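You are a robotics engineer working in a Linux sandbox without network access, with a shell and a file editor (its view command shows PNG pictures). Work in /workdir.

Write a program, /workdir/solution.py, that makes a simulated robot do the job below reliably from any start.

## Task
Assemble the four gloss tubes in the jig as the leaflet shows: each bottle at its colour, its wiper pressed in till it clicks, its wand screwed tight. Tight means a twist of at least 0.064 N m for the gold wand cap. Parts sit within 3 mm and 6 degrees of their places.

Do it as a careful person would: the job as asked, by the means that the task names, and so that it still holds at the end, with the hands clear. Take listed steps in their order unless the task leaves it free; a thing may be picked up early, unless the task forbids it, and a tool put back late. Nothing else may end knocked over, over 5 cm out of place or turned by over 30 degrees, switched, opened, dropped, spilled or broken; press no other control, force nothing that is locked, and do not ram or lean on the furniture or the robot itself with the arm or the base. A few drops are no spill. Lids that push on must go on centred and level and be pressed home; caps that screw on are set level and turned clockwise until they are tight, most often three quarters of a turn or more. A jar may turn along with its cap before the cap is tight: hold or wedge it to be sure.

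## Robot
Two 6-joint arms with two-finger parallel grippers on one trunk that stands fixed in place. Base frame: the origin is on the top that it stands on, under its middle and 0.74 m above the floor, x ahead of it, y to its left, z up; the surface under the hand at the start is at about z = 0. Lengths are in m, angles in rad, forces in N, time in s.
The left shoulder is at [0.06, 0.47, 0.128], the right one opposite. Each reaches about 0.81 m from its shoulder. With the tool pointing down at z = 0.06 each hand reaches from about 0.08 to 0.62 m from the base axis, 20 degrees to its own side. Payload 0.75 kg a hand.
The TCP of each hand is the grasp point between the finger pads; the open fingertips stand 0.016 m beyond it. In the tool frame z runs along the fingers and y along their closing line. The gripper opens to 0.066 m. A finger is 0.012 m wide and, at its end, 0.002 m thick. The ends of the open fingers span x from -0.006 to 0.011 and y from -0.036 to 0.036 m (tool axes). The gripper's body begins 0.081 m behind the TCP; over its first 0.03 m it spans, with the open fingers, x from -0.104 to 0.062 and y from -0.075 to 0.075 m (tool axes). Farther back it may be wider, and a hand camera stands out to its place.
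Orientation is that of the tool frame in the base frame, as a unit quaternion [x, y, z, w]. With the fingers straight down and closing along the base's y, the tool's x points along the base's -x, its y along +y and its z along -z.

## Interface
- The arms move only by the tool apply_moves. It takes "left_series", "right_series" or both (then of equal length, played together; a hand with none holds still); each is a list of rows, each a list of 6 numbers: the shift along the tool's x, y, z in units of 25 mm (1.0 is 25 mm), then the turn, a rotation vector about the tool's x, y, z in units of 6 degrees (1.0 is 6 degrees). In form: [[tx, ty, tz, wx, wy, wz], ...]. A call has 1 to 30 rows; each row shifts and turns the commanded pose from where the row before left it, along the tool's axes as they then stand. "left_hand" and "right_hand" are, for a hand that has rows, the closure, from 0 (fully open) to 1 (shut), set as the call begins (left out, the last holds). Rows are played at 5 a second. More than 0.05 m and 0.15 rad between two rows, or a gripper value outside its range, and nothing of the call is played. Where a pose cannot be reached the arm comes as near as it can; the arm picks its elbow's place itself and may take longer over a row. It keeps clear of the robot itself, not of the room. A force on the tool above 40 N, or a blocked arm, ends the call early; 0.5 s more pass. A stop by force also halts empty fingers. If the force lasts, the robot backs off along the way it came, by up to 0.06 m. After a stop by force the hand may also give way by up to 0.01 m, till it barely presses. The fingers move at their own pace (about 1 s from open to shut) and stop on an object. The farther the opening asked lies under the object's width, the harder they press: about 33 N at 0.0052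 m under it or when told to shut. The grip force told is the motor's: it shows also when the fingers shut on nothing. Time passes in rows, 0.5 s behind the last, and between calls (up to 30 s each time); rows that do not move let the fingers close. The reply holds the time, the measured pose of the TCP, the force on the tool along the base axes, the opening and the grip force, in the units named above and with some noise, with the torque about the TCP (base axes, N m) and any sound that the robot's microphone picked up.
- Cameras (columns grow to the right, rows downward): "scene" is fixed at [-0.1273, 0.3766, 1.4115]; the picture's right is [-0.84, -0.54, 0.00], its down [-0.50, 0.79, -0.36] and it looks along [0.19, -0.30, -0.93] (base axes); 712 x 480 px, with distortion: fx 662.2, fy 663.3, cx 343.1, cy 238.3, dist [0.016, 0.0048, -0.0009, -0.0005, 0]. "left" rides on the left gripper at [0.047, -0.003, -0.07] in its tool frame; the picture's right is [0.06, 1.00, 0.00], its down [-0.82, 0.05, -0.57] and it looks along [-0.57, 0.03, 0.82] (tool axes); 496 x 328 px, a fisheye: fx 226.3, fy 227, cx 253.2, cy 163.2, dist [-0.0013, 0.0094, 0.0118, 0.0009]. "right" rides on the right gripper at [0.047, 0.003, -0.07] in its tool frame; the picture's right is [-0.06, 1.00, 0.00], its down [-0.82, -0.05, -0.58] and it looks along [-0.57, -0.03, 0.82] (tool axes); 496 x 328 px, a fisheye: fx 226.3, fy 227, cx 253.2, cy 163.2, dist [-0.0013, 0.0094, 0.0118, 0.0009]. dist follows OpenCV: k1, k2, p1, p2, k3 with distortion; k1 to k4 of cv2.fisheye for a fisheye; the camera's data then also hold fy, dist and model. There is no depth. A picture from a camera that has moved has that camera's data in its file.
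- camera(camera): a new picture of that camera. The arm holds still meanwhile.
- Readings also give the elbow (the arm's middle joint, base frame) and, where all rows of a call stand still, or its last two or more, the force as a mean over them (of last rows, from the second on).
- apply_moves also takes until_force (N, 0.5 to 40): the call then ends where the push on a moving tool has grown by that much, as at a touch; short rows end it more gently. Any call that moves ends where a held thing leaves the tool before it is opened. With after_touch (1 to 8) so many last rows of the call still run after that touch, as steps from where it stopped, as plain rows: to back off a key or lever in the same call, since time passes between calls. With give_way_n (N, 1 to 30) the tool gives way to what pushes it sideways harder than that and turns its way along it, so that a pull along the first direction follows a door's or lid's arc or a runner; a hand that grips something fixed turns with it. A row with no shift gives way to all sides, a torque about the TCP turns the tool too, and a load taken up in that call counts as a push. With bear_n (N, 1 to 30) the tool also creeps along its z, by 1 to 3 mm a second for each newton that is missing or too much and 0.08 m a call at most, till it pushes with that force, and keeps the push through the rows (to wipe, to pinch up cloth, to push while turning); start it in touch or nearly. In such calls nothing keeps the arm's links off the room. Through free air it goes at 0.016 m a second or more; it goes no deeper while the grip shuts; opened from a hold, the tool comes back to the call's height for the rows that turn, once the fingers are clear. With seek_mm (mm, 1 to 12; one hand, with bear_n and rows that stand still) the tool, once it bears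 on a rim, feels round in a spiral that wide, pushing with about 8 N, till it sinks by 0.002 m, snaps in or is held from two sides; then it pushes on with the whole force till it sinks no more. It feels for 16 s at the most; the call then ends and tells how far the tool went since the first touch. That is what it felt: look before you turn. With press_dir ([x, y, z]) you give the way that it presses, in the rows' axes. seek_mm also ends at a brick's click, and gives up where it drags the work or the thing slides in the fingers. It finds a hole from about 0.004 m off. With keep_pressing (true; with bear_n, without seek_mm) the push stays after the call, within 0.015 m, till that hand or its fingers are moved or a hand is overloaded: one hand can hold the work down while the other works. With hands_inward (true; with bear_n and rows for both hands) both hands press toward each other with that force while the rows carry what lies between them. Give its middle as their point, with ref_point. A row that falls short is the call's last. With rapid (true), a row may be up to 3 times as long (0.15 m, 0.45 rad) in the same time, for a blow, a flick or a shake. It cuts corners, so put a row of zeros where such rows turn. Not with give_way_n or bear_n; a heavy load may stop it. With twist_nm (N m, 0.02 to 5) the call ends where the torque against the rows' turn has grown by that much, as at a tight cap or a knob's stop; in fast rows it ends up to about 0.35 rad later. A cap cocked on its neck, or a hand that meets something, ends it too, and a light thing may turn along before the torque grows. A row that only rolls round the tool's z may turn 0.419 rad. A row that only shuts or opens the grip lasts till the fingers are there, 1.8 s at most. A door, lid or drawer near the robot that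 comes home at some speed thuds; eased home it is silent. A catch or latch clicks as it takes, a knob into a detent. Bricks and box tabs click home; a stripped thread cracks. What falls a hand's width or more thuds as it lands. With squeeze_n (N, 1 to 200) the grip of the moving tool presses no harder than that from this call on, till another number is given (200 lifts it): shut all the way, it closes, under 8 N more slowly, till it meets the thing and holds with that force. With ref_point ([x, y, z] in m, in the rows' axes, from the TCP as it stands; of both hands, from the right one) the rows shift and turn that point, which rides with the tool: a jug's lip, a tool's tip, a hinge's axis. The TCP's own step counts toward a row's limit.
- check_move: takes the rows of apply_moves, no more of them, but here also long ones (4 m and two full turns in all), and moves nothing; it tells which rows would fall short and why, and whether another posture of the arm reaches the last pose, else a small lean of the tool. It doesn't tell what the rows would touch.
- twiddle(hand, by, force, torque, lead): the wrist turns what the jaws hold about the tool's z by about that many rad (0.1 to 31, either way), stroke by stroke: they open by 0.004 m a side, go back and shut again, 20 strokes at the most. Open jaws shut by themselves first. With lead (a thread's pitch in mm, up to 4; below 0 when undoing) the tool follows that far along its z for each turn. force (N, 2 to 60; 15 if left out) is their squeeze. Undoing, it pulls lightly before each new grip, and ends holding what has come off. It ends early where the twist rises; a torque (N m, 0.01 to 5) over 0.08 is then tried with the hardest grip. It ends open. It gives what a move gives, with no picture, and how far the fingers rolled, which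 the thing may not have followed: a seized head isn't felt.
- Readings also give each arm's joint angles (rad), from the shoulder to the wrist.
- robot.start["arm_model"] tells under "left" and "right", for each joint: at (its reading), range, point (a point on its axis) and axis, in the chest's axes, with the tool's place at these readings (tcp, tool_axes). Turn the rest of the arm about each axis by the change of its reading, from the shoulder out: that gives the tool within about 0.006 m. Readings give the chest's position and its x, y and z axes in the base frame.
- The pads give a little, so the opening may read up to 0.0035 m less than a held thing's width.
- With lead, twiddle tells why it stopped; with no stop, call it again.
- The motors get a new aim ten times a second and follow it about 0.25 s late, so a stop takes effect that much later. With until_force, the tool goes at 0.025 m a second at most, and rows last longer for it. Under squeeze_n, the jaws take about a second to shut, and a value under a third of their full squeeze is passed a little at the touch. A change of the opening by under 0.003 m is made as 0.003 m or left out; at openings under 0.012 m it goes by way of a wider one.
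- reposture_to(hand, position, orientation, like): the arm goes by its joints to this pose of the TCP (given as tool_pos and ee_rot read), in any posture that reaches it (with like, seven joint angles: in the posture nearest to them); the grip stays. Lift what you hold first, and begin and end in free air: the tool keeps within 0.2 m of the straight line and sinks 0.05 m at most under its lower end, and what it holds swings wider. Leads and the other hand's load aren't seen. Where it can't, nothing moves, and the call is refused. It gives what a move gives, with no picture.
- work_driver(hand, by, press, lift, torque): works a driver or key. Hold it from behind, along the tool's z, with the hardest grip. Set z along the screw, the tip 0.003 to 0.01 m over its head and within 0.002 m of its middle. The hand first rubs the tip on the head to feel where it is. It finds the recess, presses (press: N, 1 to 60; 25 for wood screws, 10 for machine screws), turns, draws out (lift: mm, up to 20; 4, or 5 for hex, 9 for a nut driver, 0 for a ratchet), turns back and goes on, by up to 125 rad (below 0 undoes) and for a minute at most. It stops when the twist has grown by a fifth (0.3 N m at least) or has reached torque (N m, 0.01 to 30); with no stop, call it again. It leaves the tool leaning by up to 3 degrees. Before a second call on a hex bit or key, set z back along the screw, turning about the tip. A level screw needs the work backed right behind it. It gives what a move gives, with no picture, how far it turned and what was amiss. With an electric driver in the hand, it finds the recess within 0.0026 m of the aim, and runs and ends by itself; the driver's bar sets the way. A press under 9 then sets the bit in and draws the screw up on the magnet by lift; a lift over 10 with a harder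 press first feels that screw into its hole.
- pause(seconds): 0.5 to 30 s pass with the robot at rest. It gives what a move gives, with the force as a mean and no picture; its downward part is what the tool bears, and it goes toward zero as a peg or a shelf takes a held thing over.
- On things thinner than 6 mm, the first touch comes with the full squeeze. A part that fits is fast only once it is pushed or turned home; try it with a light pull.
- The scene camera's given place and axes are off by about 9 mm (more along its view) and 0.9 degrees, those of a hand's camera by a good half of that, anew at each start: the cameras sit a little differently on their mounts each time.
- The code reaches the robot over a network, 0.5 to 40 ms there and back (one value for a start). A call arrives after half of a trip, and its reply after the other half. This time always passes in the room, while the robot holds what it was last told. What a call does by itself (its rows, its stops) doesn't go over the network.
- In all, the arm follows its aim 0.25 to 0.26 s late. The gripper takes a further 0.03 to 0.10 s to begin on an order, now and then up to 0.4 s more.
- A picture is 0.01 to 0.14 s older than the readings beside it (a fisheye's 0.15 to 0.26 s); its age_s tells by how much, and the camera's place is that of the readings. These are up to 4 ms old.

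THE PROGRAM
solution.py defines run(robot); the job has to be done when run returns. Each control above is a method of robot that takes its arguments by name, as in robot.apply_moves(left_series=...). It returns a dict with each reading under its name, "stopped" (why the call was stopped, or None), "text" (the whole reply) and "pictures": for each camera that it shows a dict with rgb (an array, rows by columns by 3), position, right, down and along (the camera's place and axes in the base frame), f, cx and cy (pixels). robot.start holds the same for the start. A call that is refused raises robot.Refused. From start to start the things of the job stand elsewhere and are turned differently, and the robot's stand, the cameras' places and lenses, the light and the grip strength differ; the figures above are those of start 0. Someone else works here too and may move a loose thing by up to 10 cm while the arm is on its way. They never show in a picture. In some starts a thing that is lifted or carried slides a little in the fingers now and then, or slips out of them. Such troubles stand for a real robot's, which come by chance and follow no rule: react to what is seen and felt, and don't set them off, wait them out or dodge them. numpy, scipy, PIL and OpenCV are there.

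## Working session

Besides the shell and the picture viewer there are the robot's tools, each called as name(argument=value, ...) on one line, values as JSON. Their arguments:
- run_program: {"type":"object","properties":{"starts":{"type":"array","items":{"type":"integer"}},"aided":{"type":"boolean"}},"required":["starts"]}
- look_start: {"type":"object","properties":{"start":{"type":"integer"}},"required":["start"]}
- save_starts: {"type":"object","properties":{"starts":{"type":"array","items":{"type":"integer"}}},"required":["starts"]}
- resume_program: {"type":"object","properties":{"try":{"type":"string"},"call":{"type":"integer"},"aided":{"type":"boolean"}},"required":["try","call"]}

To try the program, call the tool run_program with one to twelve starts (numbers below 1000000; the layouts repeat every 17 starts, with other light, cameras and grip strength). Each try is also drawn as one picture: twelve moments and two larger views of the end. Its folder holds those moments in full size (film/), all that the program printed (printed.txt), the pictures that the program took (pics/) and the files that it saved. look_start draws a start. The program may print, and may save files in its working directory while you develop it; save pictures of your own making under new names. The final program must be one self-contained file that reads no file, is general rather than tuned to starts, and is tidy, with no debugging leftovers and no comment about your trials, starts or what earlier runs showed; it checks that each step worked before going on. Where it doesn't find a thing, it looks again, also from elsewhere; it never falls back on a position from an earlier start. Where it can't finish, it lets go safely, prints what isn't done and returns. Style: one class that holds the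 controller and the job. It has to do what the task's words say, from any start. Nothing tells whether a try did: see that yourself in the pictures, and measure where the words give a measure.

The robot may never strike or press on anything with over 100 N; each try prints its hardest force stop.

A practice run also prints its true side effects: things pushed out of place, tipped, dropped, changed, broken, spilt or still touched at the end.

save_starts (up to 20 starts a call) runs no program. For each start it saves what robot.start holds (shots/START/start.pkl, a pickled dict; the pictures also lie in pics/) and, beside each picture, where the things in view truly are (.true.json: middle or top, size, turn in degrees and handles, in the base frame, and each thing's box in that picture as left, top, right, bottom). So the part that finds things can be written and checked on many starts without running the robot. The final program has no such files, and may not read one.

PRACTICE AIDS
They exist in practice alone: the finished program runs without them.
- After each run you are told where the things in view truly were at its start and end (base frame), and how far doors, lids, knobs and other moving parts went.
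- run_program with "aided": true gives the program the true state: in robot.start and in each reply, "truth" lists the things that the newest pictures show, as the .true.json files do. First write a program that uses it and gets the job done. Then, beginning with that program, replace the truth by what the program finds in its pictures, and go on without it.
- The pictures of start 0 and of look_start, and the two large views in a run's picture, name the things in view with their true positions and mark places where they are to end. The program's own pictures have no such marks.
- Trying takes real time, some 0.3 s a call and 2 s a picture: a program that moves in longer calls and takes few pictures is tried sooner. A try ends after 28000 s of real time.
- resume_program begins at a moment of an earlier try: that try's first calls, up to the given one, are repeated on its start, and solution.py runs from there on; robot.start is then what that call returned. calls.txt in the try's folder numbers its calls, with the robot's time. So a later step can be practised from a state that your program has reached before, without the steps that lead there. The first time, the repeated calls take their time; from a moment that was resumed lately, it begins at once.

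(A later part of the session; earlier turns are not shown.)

```bash
cd /workdir; cat src/00_head.py src/10_geom.py src/20_world.py
```

```text
"""Assembles four lip-gloss tubes in a jig: bottles, then wipers, then wands.

Lengths are in metres and angles in radians. A pose is a 4 x 4 matrix in the base frame.
A part's z axis points the way that is up in the finished tube.
"""
import collections
import contextlib
import itertools
import re
from types import SimpleNamespace as Record

import cv2
import numpy as np
from numpy.linalg import inv, norm
from scipy.optimize import least_squares
from scipy.spatial.transform import Rotation

MM = 0.001
DEG = np.pi / 180
MM_DEG = np.array([MM] * 3 + [DEG] * 3)  # units of a shift and a turn
UP = np.array([0.0, 0.0, 1.0])
X, Y, Z = 0, 1, 2


# ---------------------------------------------------------------- geometry (all of it takes batches)

def unit(v):
    return v / (norm(v, axis=-1, keepdims=True) + 1e-12)


def turn(axis, angle):
    """Rotation about a coordinate axis."""
    angle = np.asarray(angle, float)
    i, j = (axis + 1) % 3, (axis + 2) % 3
    R = np.zeros(angle.shape + (3, 3))
    R[..., axis, axis] = 1
    R[..., i, i] = R[..., j, j] = np.cos(angle)
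    R[..., j, i], R[..., i, j] = np.sin(angle), -np.sin(angle)
    return R


def rot(vector):
    return Rotation.from_rotvec(vector).as_matrix()


def rotvec(R):
    return Rotation.from_matrix(R).as_rotvec()


def pose(position=(0, 0, 0), R=np.eye(3)):
    position = np.asarray(position, float)
    T = np.zeros(np.broadcast_shapes(position.shape[:-1], R.shape[:-2]) + (4, 4))
    T[..., :3, :3], T[..., :3, 3], T[..., 3, 3] = R, position, 1
    return T


def place(T, points):
    """Points given in the frame T, in the frame that T is given in."""
    return np.asarray(points, float) @ np.swapaxes(T[..., :3, :3], -1, -2) + T[..., None, :3, 3]


def spot(T, point):
    return place(T, [point])[..., 0, :]


def raised(T, height):
    return pose(T[..., :3, 3] + np.multiply.outer(height, UP), T[..., :3, :3])


def levelled(T):
    """A pose as it would be flat on the mat."""
    return pose(T[:3, 3] * [1, 1, 0], turn(Z, np.arctan2(T[1, 0], T[0, 0])))


def between(A, B, step=10 * MM):
    """Poses on the straight way from A (left out) to B."""
    shift, twist = B[:3, 3] - A[:3, 3], rotvec(A[:3, :3].T @ B[:3, :3])
    count = int(max(norm(shift) / step, norm(twist) / 0.1)) + 1
    share = np.arange(1, count + 1)[:, None] / count
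    return pose(A[:3, 3] + share * shift, A[:3, :3] @ rot(share * twist))


def grid(*axes):
    return np.array(list(itertools.product(*axes)), float)


def yaws(step, end=360, begin=0):
    return pose(R=turn(Z, np.arange(begin, end, step) * DEG))


def root(matrix):
    values, vectors = np.linalg.eigh(matrix)
    return (vectors * np.sqrt(np.maximum(values, 0))).T


# ---------------------------------------------------------------- the arms

SIDE = {"left": 1, "right": -1}
OTHER = {"left": "right", "right": "left"}
SHOULDER = {hand: np.array([0.06, 0.47 * side, 0.128]) for hand, side in SIDE.items()}
UPPER_ARM, FOREARM, HAND, ELBOW_BEND = np.hypot(0.3, 0.06), 0.3, 0.2, np.arctan2(0.06, 0.3)
FLANGE_TO_TOOL = turn(Y, np.pi / 2)
TOOL_DOWN = turn(Y, np.pi)
JOINT_LOW = np.array([-2.8, -1.6, 0.5, -2.85, 0.35, -2.97])  # off the stops and the singular postures
JOINT_HIGH = np.array([2.8, 1.1, 2.85, 2.85, 2.08, 2.97])
FULL_OPENING = 66 * MM
PAD = np.array([3.5, 0, 16]) * MM  # the middle of the fingertips' ends, in the tool frame
CAMERA_MOUNT = {"left": pose([0.0475, -0.0029, -0.0703], rot([-0.48971, -0.46059, 1.45974])),
                "right": pose([0.0475, 0.0029, -0.0703], rot([-0.46884, -0.4975, 1.57463]))}
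# A finger's cross sections in mm: z, the range of x, the range of y beyond half the opening.
FINGER = np.array([[16, -1.5, 8.4, 0, 2], [9, -4, 10, 0.7, 5], [0, -7.5, 11.5, 1.6, 8.6], [-12, -12, 14, 2.8, 13.7],
                   [-26, -17, 19, 4.2, 19.5], [-42, -23, 24, 5.8, 26], [-62, -25, 25, 3, 32]])
# The rest of the hand as balls in mm: x, y, z, radius.
HAND_BALLS = np.array([[0, y, -90, 27] for y in (-52, -26, 0, 26, 52)]
                      + [[50, 0, -78, 17], [35, 0, -102, 24], [-45, 0, -110, 26], [0, 0, -128, 42],
                         [0, 0, -165, 40], [0, 0, -200, 40], [-80, 0, -102, 32]]) * MM


def skeleton(hand, q):
    """Tool pose, elbow and wrist at the joint angles q."""
    side, q = -SIDE[hand], np.asarray(q, float)
    waist = turn(Z, side * q[..., 0])
    forearm = waist @ turn(Y, q[..., 1] + q[..., 2] - np.pi / 2)
    elbow = SHOULDER[hand] + UPPER_ARM * (waist @ turn(Y, q[..., 1] + ELBOW_BEND - np.pi / 2))[..., 0]
    wrist = elbow + FOREARM * forearm[..., 0]
    R = forearm @ turn(X, side * q[..., 3]) @ turn(Y, q[..., 4]) @ turn(X, side * q[..., 5]) @ FLANGE_TO_TOOL
    return pose(wrist + HAND * R[..., 2], R), elbow, wrist


def forward(hand, q):
    return skeleton(hand, q)[0]


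def inverse(hand, T):
    """Joint angles for a tool pose; out of reach they show a straight elbow."""
    side = -SIDE[hand]
    x, y, z = np.moveaxis(T[..., :3, 3] - HAND * T[..., :3, 2] - SHOULDER[hand], -1, 0)
    cosine = (x * x + y * y + z * z - UPPER_ARM ** 2 - FOREARM ** 2) / (2 * UPPER_ARM * FOREARM)
    bend, waist = np.arccos(np.clip(cosine, -1, 1)), np.arctan2(y, x)
    shoulder = (np.pi / 2 - ELBOW_BEND - np.arctan2(z, np.hypot(x, y))
                - np.arctan2(FOREARM * np.sin(bend), UPPER_ARM + FOREARM * np.cos(bend)))
    elbow = bend + ELBOW_BEND
    forearm = turn(Z, waist) @ turn(Y, shoulder + elbow - np.pi / 2)
    W = np.swapaxes(forearm, -1, -2) @ T[..., :3, :3] @ FLANGE_TO_TOOL.T
    return np.stack([side * waist, shoulder, elbow, side * np.arctan2(W[..., 1, 0], -W[..., 2, 0]),
                     np.arccos(np.clip(W[..., 0, 0], -1, 1)), side * np.arctan2(W[..., 0, 1], W[..., 0, 2])], -1)


def joint_room(q):
    return np.minimum(q - JOINT_LOW, JOINT_HIGH - q).min(-1)


def finger_corners(opening):
    """The corners of both fingers' cross sections in the tool frame, by finger and section."""
    one = np.array([grid(s[1:3], s[3:5], s[:1]) for s in FINGER]) * MM + [0, opening / 2, 0]
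    return np.array([one * [1, -1, 1], one])


def finger_points(opening):
    """Points all over both fingers."""
    corners = finger_corners(opening)
    rings = np.concatenate([corners, (corners[:, :, :2] + corners[:, :, 2:]) / 2], 2)
    return np.concatenate([rings, (rings[:, 1:] + rings[:, :-1]) / 2], 1).reshape(-1, 3)


def arm_balls(hand, q, balls):
    """Centres and radii of balls that cover the hand and the arm, after those given in the tool frame."""
    T, elbow, wrist = skeleton(hand, q)
    balls = np.vstack([balls, HAND_BALLS])
    links = [elbow + share * (wrist - elbow) for share in np.linspace(0, 0.85, 7)]
    links += [elbow + share * (SHOULDER[hand] - elbow) for share in (0.15, 0.3, 0.45)]
    centres = np.concatenate([place(T, balls[:, :3]), np.stack(links, -2)], -2)
    return centres, np.r_[balls[:, 3], np.full(len(links), 35 * MM)]


def self_clearance(hand, q):
    """Room between the forearm and the block that stands out from the back of the hand."""
    T, elbow, wrist = skeleton(hand, q)
    block, along = spot(T, HAND_BALLS[-1, :3]) - wrist, unit(elbow - wrist)
    nearest = along * np.maximum(np.sum(block * along, -1, keepdims=True), 0)
    return norm(block - nearest, axis=-1) - 55 * MM


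def shoulder_load(hand, q):
    """Rough gravity torque on the shoulder, which its friction grows with."""
    T, elbow, wrist = skeleton(hand, q)
    reach = norm((np.array([wrist, spot(T, [0, 0, -0.1])]) - SHOULDER[hand])[:, :2], axis=1)
    return 2.3 * np.sin(q[1] + ELBOW_BEND) + reach @ [4.6, 7.1]



PARKED = {hand: inverse(hand, pose([0.27, 0.36 * side, 0.24], turn(Z, -0.5 * side) @ TOOL_DOWN)) for hand, side in SIDE.items()}


# ---------------------------------------------------------------- the things (sizes in mm)

def solid(lower, upper, cue=None, spacing=2.0):
    """A convex piece between two rings of corners, whose outline shows in pictures as a step in one cue."""
    lower, upper = corners = np.array([lower, upper], float) * MM
    low, high = corners.min((0, 1)), corners.max((0, 1))
    after, top = np.roll(lower, -1, 0), np.tile(UP, (len(lower), 1))
    sides = unit(np.cross(after - lower, upper - lower))
    edges = []
    for rows in ((lower, after, sides, -top), (upper, np.roll(upper, -1, 0), sides, top),
                 (lower, upper, sides, np.roll(sides, 1, 0))):
        for a, b, one, two in zip(*rows):
            count = round(norm(b - a) / MM / spacing + 0.3) if cue else 0
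            edges += [(a + (b - a) * (i + 0.5) / count, unit(b - a), one, two) for i in range(count)]
    normals = np.vstack([sides, -top[0], top[0]])
    return Record(cue=cue, edges=np.reshape(edges, (-1, 4, 3)), normals=normals, round=len(lower) > 4,
                  levels=np.sum(normals * np.vstack([lower, lower[0], upper[0]]), 1),
                  middle=(low + high) / 2, half=(high - low) / 2)


def oblong(x, y, z):
    return [(x[0], y[0], z), (x[1], y[0], z), (x[1], y[1], z), (x[0], y[1], z)]


def block(x, y, z, cue=None, **options):
    return solid(oblong(x, y, z[0]), oblong(x, y, z[1]), cue, **options)


def drum(radius, z, cue=None, lower_radius=None):
    ring = 1.004 * turn(Z, np.arange(24) * 15 * DEG)[:, :, 0]
    return solid(ring * (lower_radius or radius) + z[0] * UP, ring * radius + z[1] * UP, cue)


def moved(pieces, shift):
    return [Record(cue=piece.cue, edges=piece.edges + np.outer([1, 0, 0, 0], shift), normals=piece.normals, round=piece.round,
                   levels=piece.levels + piece.normals @ shift, middle=piece.middle + shift, half=piece.half)
            for piece in pieces]


def distance(points, pieces, T):
    """How far points are from a thing."""
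    local, gaps = (points - T[:3, 3]) @ T[:3, :3], []
    for piece in pieces:
        if piece.round:
            x, y, z = np.moveaxis(local - piece.middle, -1, 0)
            outside = np.stack([np.hypot(x, y), np.abs(z)], -1) - piece.half[1:]
        else:
            outside = local @ piece.normals.T - piece.levels
        gaps.append(norm(np.maximum(outside, 0), axis=-1) + np.minimum(outside.max(-1), 0))
    return np.min(gaps, 0)


def balls_around(pieces, T):
    """Balls (centre, radius) that cover a slender thing."""
    balls = np.array([[*(piece.middle + share * piece.half * UP), norm(piece.half[:1 if piece.round else 2])]
                      for piece in pieces for share in (-1, 0, 1)])
    return np.c_[place(T, balls[:, :3]), balls[:, 3]]


COLOURS = ("purple", "orange", "red", "pink")
POCKET_Y = dict(zip(COLOURS, (-87, -29, 29, 87)))
POCKETS = {colour: np.array([8, y, 10]) * MM for colour, y in POCKET_Y.items()}  # their floors, in the jig's frame
TENT = oblong((-94, 96), (-210, 210), 0), oblong((42, 48), (-210, 210), 265)
SHAPES = {
    "jig": [block((-33, 33), (-120, 120), (0, 34)),
            block((-33, 33), (-120, 120), (33.9, 34), "bright", spacing=5)]
    + [block((-28.2, -13.5), (y - 16.5, y + 16.5), (33.9, 34), colour, spacing=7) for colour, y in POCKET_Y.items()],
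    "rack": [block((-57.5, 57.5), (-105, 105), (0, 8), "solid", spacing=10),
             block((27.5, 57.5), (-105, 105), (0, 68), "solid", spacing=10),
             block((27.5, 57.5), (-105, 105), (67.9, 68), "bright", spacing=10)],
    "board": [block((-60, 60), (-60, 60), (0, 16), "solid", spacing=8),
              block((-60, 60), (-60, 60), (15.9, 16), "bright", spacing=8)],
    "leaflet": [solid(*TENT, "solid", spacing=16)],
    "wiper": [drum(6, (0, 11.3), "white"), drum(7.9, (11.3, 12.5), "white"), drum(5.25, (12.4, 12.5), "dark"),
              drum(3, (0, 0.1), "dark")],
    "wand": [drum(11, (0, 31), "gold"), drum(2.75, (-50, 0), "bright"), drum(2.75, (-56, -50), "bright", 1)],
    **{colour: [block((-11.8, 11.8), (-11.8, 11.8), (0, 62), colour, spacing=3), drum(7.9, (62, 73), colour),
                drum(6.15, (72.9, 73), "dark")] for colour in COLOURS}}
# What a search from afar goes by; of the leaflet only the front edge stands out against the mat.
TEMPLATES = {**SHAPES, "leaflet": [solid(*TENT), block((-94, -30), (-213, 213), (0, 0.1), "solid", spacing=16)],
             "wiper": [drum(6, (0, 11.3), "solid"), drum(7.9, (11.3, 12.5), "bright"), *SHAPES["wiper"][2:]]}
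NAMES = {**{kind: kind for kind in SHAPES}, **{colour: colour + " bottle" for colour in COLOURS}}
FURNITURE = ("jig", "rack", "board", "leaflet")
LEVELS = {"rack": (8, 68), "board": (6, 16), "jig": (34,)}  # the heights at which things may rest on them
ARM_FOOT = [block((-105, 90), (-100, 100), (0, 25)), block((-65, 65), (-65, 65), (0, 110))]
MAST = block((-250, 45), (-45, 45), (0, 800))
FIXTURES = [MAST, *(piece for shoulder in SHOULDER.values() for piece in moved(ARM_FOOT, shoulder * [1, 1, 0]))]
KEEP_OUT = [moved([drum(95, (-55, 65))], shoulder)[0] for shoulder in SHOULDER.values()]  # the robot stops a hand here
AREA = np.array([[-0.1, -0.58], [0.66, 0.58]])  # the corners of the part of the mat that the arms work over


def wall(x):
    return block((x, x + 300), (-900, 900), (0, 900))


UNSEEN = [block((-300, 800), (-700, 700), (0, 105)), block((400, 800), (-250, 350), (0, 200)),
          block((440, 800), (-250, 350), (0, 270)), wall(570)]  # where things may be before they have been seen


def resting(kind):
    """The ways in which a thing can rest at height 0 with its main piece over the origin, each in all its turns."""
    def stance(tilt, height, turns):
        R = turn(Y, tilt * DEG)
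        return turns @ pose(height * MM * UP - R @ SHAPES[kind][0].middle * [1, 1, 0], R)

    if kind == "wiper":
        return [stance(0, 0, yaws(360)), stance(80, 5.9, yaws(20)), stance(180, 12.5, yaws(360))]
    if kind == "wand":
        return [stance(90, 11, yaws(6)), stance(0, 0, yaws(360))]
    if kind in COLOURS:
        return [stance(0, 0, yaws(15, 90)), stance(90, 12, yaws(10))]
    return [stance(0, 0, {"board": yaws(4, 90), "leaflet": yaws(3, 60, -60)}.get(kind, yaws(4)))]


def middle(kind, T):
    return spot(T, SHAPES[kind][0].middle)


def look_alikes(kind, T):
    """A pose and those that can be mistaken for it: a standing bottle or a lying wiper looks much the same when turned."""
    turns = yaws(360)
    if kind in COLOURS and T[2, 2] > 0.7:
        turns = yaws(30, 90)
    elif kind == "wiper" and abs(T[2, 2]) < 0.4:
        turns = yaws(30)
    return pose(middle(kind, T)) @ turns @ pose(-middle(kind, T)) @ T


def supported(kind, T, stance):
    """A measured pose, put back to the height and the tilt of the stance that it was found in."""
    heading = rotvec(T[:3, :3] @ stance[:3, :3].T)[2]
    return pose(middle(kind, T) * [1, 1, 0], turn(Z, heading)) @ pose(-middle(kind, stance) * [1, 1, 0]) @ stance


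def rests_on(centre, level, furniture):
    """Whether a thing with its middle here can rest at a level: borne by the mat or by furniture, and not buried in it."""
    def gap(height):
        return min((distance(np.r_[centre[:2], height], *thing) for thing in furniture), default=np.inf)

    return gap(centre[2]) > 2 * MM and (gap(level - 2 * MM) < MM if level else gap(4 * MM) > -3 * MM)


def pad_pieces(opening):
    """The parts of the fingers whose outline the hand's camera sees."""
    def ring(side, z, x_low, x_high, *y):
        return oblong((x_low, x_high), sorted(side * (np.array(y) + opening / 2 / MM)), z)

    sections = (((-12, -11.75, 13.95, 2.8, 13.7), (16, -1.5, 8.4, 0, 2)), ((-40, -22, 0, 5.6, 14), (-12, -11.75, 5, 2.8, 9)))
    return [solid(ring(side, *lower), ring(side, *upper), "dark") for lower, upper in sections for side in (1, -1)]


# ---------------------------------------------------------------- how the parts are handled

EMPTY, BOTTLE_IN, WIPER_IN, WIPER_HOME, WAND_IN, TIGHT = range(6)  # the stages of a tube
TO_DO = ("its bottle is not in the jig", "it has no wiper", "its wiper has not clicked home", "it has no wand",
         "its wand is not screwed tight")
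NECK_TOP, WIPER_TOP, CAP_TOP, PITCH = 73 * MM, 12.5 * MM, 31 * MM, 3 * MM


def parts_of(colour, stage):
    """The parts of a tube at a stage, with their heights over the pocket's floor."""
    parts = [(colour, 0), ("wiper", (63 if stage == WIPER_IN else 62) * MM), ("wand", (69 if stage == WAND_IN else 63) * MM)]
    return parts[:(0, 1, 2, 2, 3, 3)[stage]]


def next_part(colour, stage):
    return {EMPTY: colour, BOTTLE_IN: "wiper", WIPER_HOME: "wand"}.get(stage)


def assembled(parts):
    return [piece for kind, height in parts for piece in moved(SHAPES[kind], height * UP)]


def wiper_in_neck(tilt):
    """The poses over a bottle's foot of a wiper that has caught in the neck at a tilt, in all its turns."""
    centre = (69.25 + 9 * np.sin(tilt * DEG)) * MM * UP
    return yaws(30 if tilt else 360) @ pose(centre, turn(Y, tilt * DEG)) @ pose(-WIPER_TOP / 2 * UP)


def holds(leans, heights, depth, width, openings, cost=0.0, rolls=(0,)):
    """Ways to take a part: the fingers lean against its axis, which they meet at a height and reach past by a depth."""
    return [Record(tool=pose(height * MM * UP, turn(Y, lean * DEG) @ TOOL_DOWN @ turn(Z, roll * DEG)) @ pose(depth * MM * UP - PAD),
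                   point=PAD - depth * MM * UP, width=width * MM, opening=opening * MM, cost=cost)
            for lean, height, opening, roll in itertools.product(leans, heights, openings, rolls)]


# For each kind: its holds, the step of its symmetry, its squeeze, its lowest point, how far the fingers must rise to be
# clear of it, and its heights over its seat: where it enters, where it is felt on the way down, where it may be let go.
HANDLING = {
    "wiper": Record(holds=holds((0, 15, 30), [11.9], 4.8, 16, (32, 25)) + holds((50, 62), [11.9], 4, 16, (32, 25), 0.3)
                    + holds((132, 140), [5.5], 2, 12, (30, 23), 1) + holds((160, 180), [5], 2, 12, [23], 3)
                    + holds([80], [6], 3, 13.7, [23], 5, rolls=range(0, 360, 45)),
                    step=15, squeeze=15, foot=0, clear=15 * MM, entry=10 * MM, way_in=np.array([5, 0]) * MM, home=7.8 * MM),
    "wand": Record(holds=holds((0, 61, 70, 84), [16], 6, 22, (38, 29)) + holds((61, 78), (9, 23), 6, 22, (36, 29), 0.5)
                   + holds((100, 118), [16], 6, 22, (36, 29), 1) + holds((90, 112), [-10], 4, 5.5, [13], 2)
                   + holds((66, 90, 114), (-21, -34), 4, 5.5, [13], 2.5),
                   step=15, squeeze=200, foot=-56 * MM, clear=28 * MM, entry=62 * MM,
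                   way_in=np.array([56, 50, 36, 20, 8, -1]) * MM, home=6 * MM),
    **dict.fromkeys(COLOURS, Record(
        holds=holds((0, -14), [55], 7, 24, (44, 34)) + holds([28], [55], 7, 24, (44, 34), 0.2)
        + holds((45, 60, 80), [51], 7, 24, (44, 34), 0.4),
        step=90, squeeze=200, foot=0, clear=35 * MM, entry=24 * MM, way_in=np.array([18, 12, 4, -3]) * MM, home=13 * MM))}
```

```bash
cd /workdir; cat src/30_vision.py
```

```text
# ---------------------------------------------------------------- pictures

MAT_COLOUR = np.array([0.62, 1.0, 0.82])
# How things look once the mat has its colour: the logs of red and of blue over green, then the spread along and
# across the way from grey to there.
TINTS = {"mat": (-0.48, -0.2, 0.14, 0.06), "plain": (0.0, -0.03, 0.08, 0.06), "purple": (0.6, 0.85, 0.35, 0.14),
         "orange": (0.62, -0.75, 0.4, 0.13), "red": (1.35, 0.1, 0.35, 0.14), "pink": (0.5, 0.2, 0.14, 0.08),
         "gold": (0.22, -1.2, 0.5, 0.16)}
SHADES = np.array([[0.3, 0.59, 0.11], [0.14, -0.12, -0.02], [-0.05, -0.09, 0.14]], "f4").T  # colour edges are less true
CUES = (*COLOURS, "gold", "solid", "bright", "dark", "white")
ONE = 64  # images are kept as small integers, in which this stands for 1


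def blur(image, sigma):
    return cv2.GaussianBlur(image, (0, 0), sigma)


def sample(image, pixels):
    """An image's values at pixels in any arrangement; nothing outside it."""
    flat = pixels.reshape(-1, 2).astype("f4")
    rows = np.resize(flat, (len(flat) // 512 + 1, 512, 2))
    values = cv2.remap(image, rows, None, cv2.INTER_LINEAR, borderMode=cv2.BORDER_CONSTANT)
    return values.reshape(-1, *image.shape[2:])[:len(flat)].reshape(pixels.shape[:-1] + image.shape[2:]) / np.float32(ONE)


def mat_colour(pictures):
    """The colour of the green mat as a camera shows it."""
    rgb = np.vstack([blur(picture["rgb"], 1.5)[::4, ::4].reshape(-1, 3) for picture in pictures]) + 1.0
    green = rgb[(rgb[:, 1] > 1.15 * rgb[:, 0]) & (rgb[:, 1] > rgb[:, 2]) & (rgb[:, 1] > 60)]
    return np.median(green / green[:, 1:2], 0)


def cue_images(rgb):
    """For each cue, how much of it every pixel has."""
    logs = np.log(blur(rgb, 0.8) + 6)
    tint = logs[..., ::2] - logs[..., 1:2]
    odds = {}
    for name, (red, blue, along, across) in TINTS.items():
        way, off = unit(np.array([red, blue], "f4")), tint - np.array([red, blue], "f4")
        odds[name] = (1 + ((off @ way / along) ** 2 + (off[..., ::-1] @ (way * [1, -1]) / across) ** 2) / 6) ** -4
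    total = sum(odds.values()) + 0.01
    light = blur(rgb, 0.6).mean(2)
    lit = np.clip(light / 15 - 1.5, 0, 1)
    cues = {name: odd / total * lit for name, odd in odds.items()}
    level = 1.5 * np.log1p(light / 20)
    glare = np.clip(blur(rgb, 0.6).min(2) / 40 - 3.75, 0, 1)  # pixels this bright have lost their true tint
    cues.update(solid=1 - cues["mat"], bright=level, dark=4 - level, white=np.maximum(cues["plain"], glare) + 0.6 * level)
    return np.array([np.clip(cues[name] * ONE + 0.5, 0, 255).astype("u1") for name in CUES])


def picture_of(picture, balance):
    """A picture's lens, its shades in linear light, and its cues."""
    rgb = (picture["rgb"] * balance).astype("f4")
    shades = blur(np.minimum(rgb / 255, 1.4) ** 2.2 @ SHADES, 0.7) * 240 * ONE
    return dict(lens=picture, shades=shades.astype("i2"), cues=cue_images(rgb))


def project(view, points):
    """Where points show in a fisheye picture."""
    lens, T = view.lens, view.pose.astype(points.dtype)
    x, y, z = np.moveaxis((points - T[:3, 3]) @ T[:3, :3], -1, 0)
    radius = np.sqrt(x * x + y * y) + 1e-9
    angle = np.minimum(np.arctan2(radius, z), 1.5)
    scale = angle * np.polyval(np.array([*lens["dist"][::-1], 1], points.dtype), angle * angle) / radius
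    return np.stack([x * scale * lens["f"] + lens["cx"], y * scale * lens["fy"] + lens["cy"]], -1)


def clear_pixels(view, mount, opening):
    """The pixels inside the lens's circle that the fingers don't cover."""
    clear = np.zeros(view.shades.shape[:2], "u1")
    cv2.circle(clear, (round(view.lens["cx"]), round(view.lens["cy"])), 245, ONE, -1)
    clear[:3], clear[-3:], clear[:, :3], clear[:, -3:] = 0, 0, 0, 0
    for finger in project(Record(lens=view.lens, pose=mount), finger_corners(opening)):
        for pair in zip(finger, finger[1:]):
            cv2.fillConvexPoly(clear, cv2.convexHull(np.vstack(pair).round().astype("i4")), 0)
    return cv2.erode(clear, np.ones((3, 3)))


def hidden(points, eye, things):
    """Which points lie behind (or inside) things, each given as its pieces and its pose."""
    covered = np.zeros(len(points), bool)
    for pieces, T in things:
        ends = (np.vstack([points, eye]) - T[:3, 3]) @ T[:3, :3]
        for piece in pieces:
            heights = ends @ piece.normals.T - piece.levels + 0.3 * MM
            if piece.half[2] > 0.3 * MM and heights.min(0).max() < 0:
                here, there = heights[:-1], heights[-1]
                crossing = here / (here - there + 1e-12)
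                enter = np.where(here > 0, np.where(there > 0, 2, crossing), 0).max(1)
                covered |= enter < np.where(there > 0, crossing, 1).min(1)
    return covered


def outline(view, pieces, T, others=()):
    """Points of the pieces' outlines that a view shows: in the thing's frame, in the picture, the outward directions
    there, and their cues."""
    edges = np.vstack([piece.edges for piece in pieces])
    cues = np.concatenate([[CUES.index(piece.cue)] * len(piece.edges) for piece in pieces if piece.cue])
    sight = spot(inv(T), view.pose[:3, 3]) - edges[:, 0]
    rim = np.sum(sight * edges[:, 2], 1) * np.sum(sight * edges[:, 3], 1) < 0
    edges, cues = edges[rim], cues[rim]
    points = place(T, edges[:, 0])
    pixels = project(view, points)
    along, out = (project(view, points + MM * way @ T[:3, :3].T) - pixels for way in (edges[:, 1], edges[:, 2] + edges[:, 3]))
    normals = unit(along)[:, ::-1] * [1, -1]
    normals *= np.sign(np.sum(normals * out, 1, keepdims=True))
    end_on = np.abs(np.sum(edges[:, 1] * unit(sight[rim]), 1)) > 0.97
    shown = ((sample(view.clear, pixels + 2 * normals) * sample(view.clear, pixels - 2 * normals) > 0.9)
             & ~end_on & ~hidden(points, view.pose[:3, 3], [(pieces, T), *others]))
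    return edges[shown, 0], pixels[shown], normals[shown], cues[shown]


def find_edges(view, pixels, normals, cues, reach):
    """Looks along each outward direction for the place where the cue falls. Gives the way there, and how clear it is."""
    steps = np.arange(-reach - 2, reach + 2.1, 0.5)
    line = pixels[:, None] + steps[:, None] * normals[:, None]
    beside = [line + side * normals[:, None, ::-1] * [1, -1] for side in (-0.7, 0.7)]
    layer = cues[:, None, None] * [0, view.cues.shape[1]]
    cue = sum(sample(view.cues.reshape(-1, view.cues.shape[2]), points + layer) for points in beside) / 2
    shades = sum(sample(view.shades, points) for points in beside) / 2
    clear = sample(view.clear, line)
    fall = (cue[:, 1:-7] - cue[:, 7:-1]) * clear[:, 1:-7] * clear[:, 7:-1]
    slope = norm(shades[:, 3:-5] - shades[:, 5:-3], axis=-1)
    steps = steps[4:-4]
    best = np.argmax(np.clip(fall, 0, 0.6) * np.sqrt(slope) * np.exp(-0.5 * (steps / reach) ** 2), 1)[:, None]
    weights = np.maximum(slope - 0.6 * np.take_along_axis(slope, best, 1), 0) * (np.abs(steps - steps[best]) < 1.6)
    clarity = np.clip(np.take_along_axis(fall, best, 1)[:, 0] / 0.15 - 0.5, 0, 1)
    return weights @ steps / (weights.sum(1) + 1e-9), clarity * (np.abs(steps[best[:, 0]]) < reach)


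def nudged(T, frame, step):
    return frame @ pose(step[..., :3], rot(step[..., 3:])) @ inv(frame) @ T


def fit(views, pieces, T, spread, frame=None, reaches=(6, 4, 3, 2, 2), others=(), sway=0.01):
    """Moves a thing till its outline lies on the pictures' edges.

    It may shift and turn by about `spread`, in the axes of `frame`, and each picture may shift by `sway` pixels.
    The result tells the pose, how well it is known, how many points of the outline show, and what share found an edge.
    """
    frame = pose(T[:3, 3]) if frame is None else frame
    prior = np.diag(np.r_[spread, [sway] * 2 * len(views)] ** -2.0)
    step = np.zeros(len(prior))
    for reach in reaches:
        near = nudged(T, frame, step[:6] + 1e-4 * np.eye(7, 6))
        rows = []
        for view, shift in zip(views, np.eye(len(prior))[6:].reshape(len(views), 2, -1)):
            points, pixels, normals, cues = outline(view, pieces, near[6], others)
            J = normals @ shift
            J[:, :6] = np.sum((project(view, place(near[:6], points)) - pixels) * normals, -1).T / 1e-4
            rows.append((J, *find_edges(view, pixels + shift @ step, normals, cues, reach)))
        J, gaps, clarity = map(np.concatenate, zip(*rows))
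        change = np.zeros(len(prior))
        for scale in np.geomspace(reach / 1.5, max(reach / 4, 0.7), 5):
            weights = 0.5 * clarity / (1 + ((gaps - J @ change) / scale) ** 2) ** 2
            known = J.T @ (J * weights[:, None])
            change = np.linalg.solve(known + prior, J.T @ (weights * gaps) - prior @ step)
        step += change
    found = clarity * (np.abs(gaps - J @ change) < 1.1)
    return Record(pose=nudged(T, frame, step[:6]), known=known[:6, :6], shown=len(gaps), share=found.sum() / (len(gaps) + 5))


def plan_of(views, points, cues):
    """The cues at points of the room, as a mean over the views that counts the near ones most."""
    total = np.zeros((len(cues) + 1,) + points.shape[:-1], "f4")
    for view in views:
        squares = np.sum((points - view.pose[:3, 3].astype("f4")) ** 2, -1)
        near = squares < 0.42 ** 2
        if near.any():
            pixels = project(view, points[near])
            weight = sample(view.clear, pixels) * (0.04 / squares[near]) ** 3
            total[:, near] += [weight * sample(view.cues[CUES.index(cue)], pixels) for cue in cues] + [weight]
    return dict(zip(cues, total[:-1] / np.where(total[-1] > 1e-3, total[-1], np.nan)))


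def sweep(views, pieces, stances, centre, extent, cell, count):
    """Slides a thing's outline from above over plans of an area, in each stance. Gives the most telling poses."""
    cues = sorted({"solid", *(piece.cue for piece in pieces if piece.cue)})
    rim = int(max(np.abs(place(stances, piece.edges[:, 0])[..., :2]).max(initial=0) for piece in pieces) / cell) + 4
    nx, ny = (np.asarray(extent) / cell).astype(int)
    floor = np.moveaxis(np.mgrid[-nx - rim:nx + rim + 1, -ny - rim:ny + rim + 1, 0:1][..., 0], 0, -1) * cell + [*centre[:2], 0]
    plans, best, which = {}, np.zeros((2 * nx + 1, 2 * ny + 1), "f4"), 0

    def shifted(cue, point):
        layer = round(point[2] / (2 * cell))
        if layer not in plans:
            plans[layer] = plan_of(views, (floor + UP * layer * 2 * cell).astype("f4"), cues)
        i, j = np.round(point[:2] / cell).astype(int) + rim
        return plans[layer][cue][i:i + 2 * nx + 1, j:j + 2 * ny + 1]

    for number, T in enumerate(stances):
        marks = []
        for piece in pieces:
            edges = piece.edges @ T[:3, :3].T
            edges = edges[(edges[:, 2, 2] > 0.01) != (edges[:, 3, 2] > 0.01)]
            edges = edges[~hidden(edges[:, 0] + T[:3, 3], T[:3, 3] + 10 * UP, [(pieces, T)])]
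            if len(edges) > 7 and np.linalg.eigvalsh(np.cov(edges[:, 0, :2].T))[0] > (1.6 * MM) ** 2:
                edges = edges[np.linspace(0, len(edges) - 1, min(len(edges), 16)).astype(int)]
                points, outward = edges[:, 0] + T[:3, 3], unit((edges[:, 2] + edges[:, 3]) * [1, 1, 0]) * cell * 0.8
                fall = sum(np.fmin(np.fmax(shifted(piece.cue, point - out) - shifted(piece.cue, point + out), 0), 0.5)
                           for point, out in zip(points, outward)) / len(points)
                inside = 0.7 * points[::2] + 0.3 * np.r_[spot(T, piece.middle)[:2], points[:, 2].mean()]
                fill = sum(np.fmin(shifted(piece.cue if piece.cue in TINTS else "solid", point), 1) for point in inside) / len(inside)
                marks.append(np.sqrt(fall) * fill)
        score = (sum(marks) / len(marks)) ** 2 * (0.5 + 0.5 * np.min(marks, 0) / (np.max(marks, 0) + 1e-6))
        best, which = np.maximum(score, best), np.where(score > best, number, which)
    peaks = np.argwhere((best == cv2.dilate(best, np.ones((7, 7)))) & (best > 0.04))
    peaks = sorted(map(tuple, peaks), key=lambda peak: -best[peak])[:count]
    return [(best[peak], pose(floor[rim:, rim:][peak]) @ stances[which[peak]]) for peak in peaks]


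def best_views(views, pieces, T, others, count=5):
    """The views that show a thing best."""
    points = place(T, np.vstack([piece.edges[::7, 0] for piece in pieces]))
    worth = [np.mean(sample(view.clear, project(view, points)) * ~hidden(points, view.pose[:3, 3], others))
             / norm(view.pose[:3, 3] - T[:3, 3]) ** 2 for view in views]
    return [views[i] for i in np.argsort(worth)[::-1][:count] if worth[i] > 0]


def best_fit(views, pieces, starts, spread, point, **options):
    """The best of the fits from several first guesses, each turning about a point of the thing."""
    return max((fit(views, pieces, T, spread, pose(spot(T, point)), **options) for T in starts), key=lambda found: found.share)


def fit_mount(hand, views):
    """Where a camera sits on its hand, from the open fingers, which stay put while the background changes."""
    rgb = np.percentile([view.lens["rgb"] for view in views], 80, axis=0)
    view = Record(**picture_of({**views[0].lens, "rgb": rgb}, 1), pose=CAMERA_MOUNT[hand], clear=np.full(rgb.shape[:2], ONE, "u1"))
    pieces, spread = pad_pieces(FULL_OPENING), np.array([5 * MM] * 3 + [0.35 * DEG] * 3)
    found = max((fit([view], pieces, pose(shift), spread, view.pose, (12, 8, 5, 3, 2, 2))
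                 for shift in grid(*[(-6 * MM, 0, 6 * MM)] * 3)), key=lambda found: found.share)
    return Record(pose=inv(found.pose) @ view.pose, weight=root(found.known + np.diag(spread ** -2)), share=found.share)


def sight_jig(view, centre, extent):
    """The jig as a single picture shows it to its camera, or None."""
    for _, T in sweep([view], SHAPES["jig"], yaws(5), centre, extent, 6 * MM, 1):
        found = fit([view], SHAPES["jig"], T, [15 * MM] * 3 + [4 * DEG] * 3, reaches=(10, 7, 5, 3, 2, 2))
        if found.share > 0.7 and found.shown > 100:
            doubt = inv(found.known + np.eye(6)) + np.diag([0.3 * MM] * 3 + [0.1 * DEG] * 3) ** 2
            return Record(hand=view.hand, joints=view.joints, camera=view.pose, pose=found.pose, weight=root(inv(doubt)),
                          worth=found.share * found.shown)
    return None


def adjust(sightings, mounts):
    """The joints' offsets, the cameras' mounts and the jig's pose that agree best with all sightings of the jig.

    Also tells for each hand how many of its sightings agree with them.
    """
    def unpack(x):
        arms = {hand: (y[:6], mounts[hand].pose @ pose(y[6:9], rot(y[9:]))) for hand, y in zip(SIDE, x[3:].reshape(2, 12))}
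        return arms, pose([x[0], x[1], 0], turn(Z, x[2]))

    def misses(x):
        (arms, jig), rows = unpack(x), []
        for seen in sightings:
            offset, mount = arms[seen.hand]
            T = seen.camera @ inv(forward(seen.hand, seen.joints + offset) @ mount) @ jig
            rows.append(seen.weight @ np.r_[T[:3, 3] - seen.pose[:3, 3], rotvec(T[:3, :3] @ seen.pose[:3, :3].T)])
        for hand, y in zip(SIDE, x[3:].reshape(2, 12)):
            rows += [y[:6] / [0.02, 0.02, 0.02, 0.06, 0.03, 0.06], mounts[hand].weight @ y[6:]]
        return np.concatenate(rows)

    T = max(sightings, key=lambda seen: seen.worth).pose
    result = least_squares(misses, np.r_[T[:2, 3], np.arctan2(T[1, 0], T[0, 0]), np.zeros(24)], loss="soft_l1", x_scale=0.01)
    agreeing = [seen.hand for seen, miss in zip(sightings, result.fun.reshape(-1, 6)) if norm(miss) < 7]
    return *unpack(result.x), {hand: agreeing.count(hand) for hand in SIDE}
```

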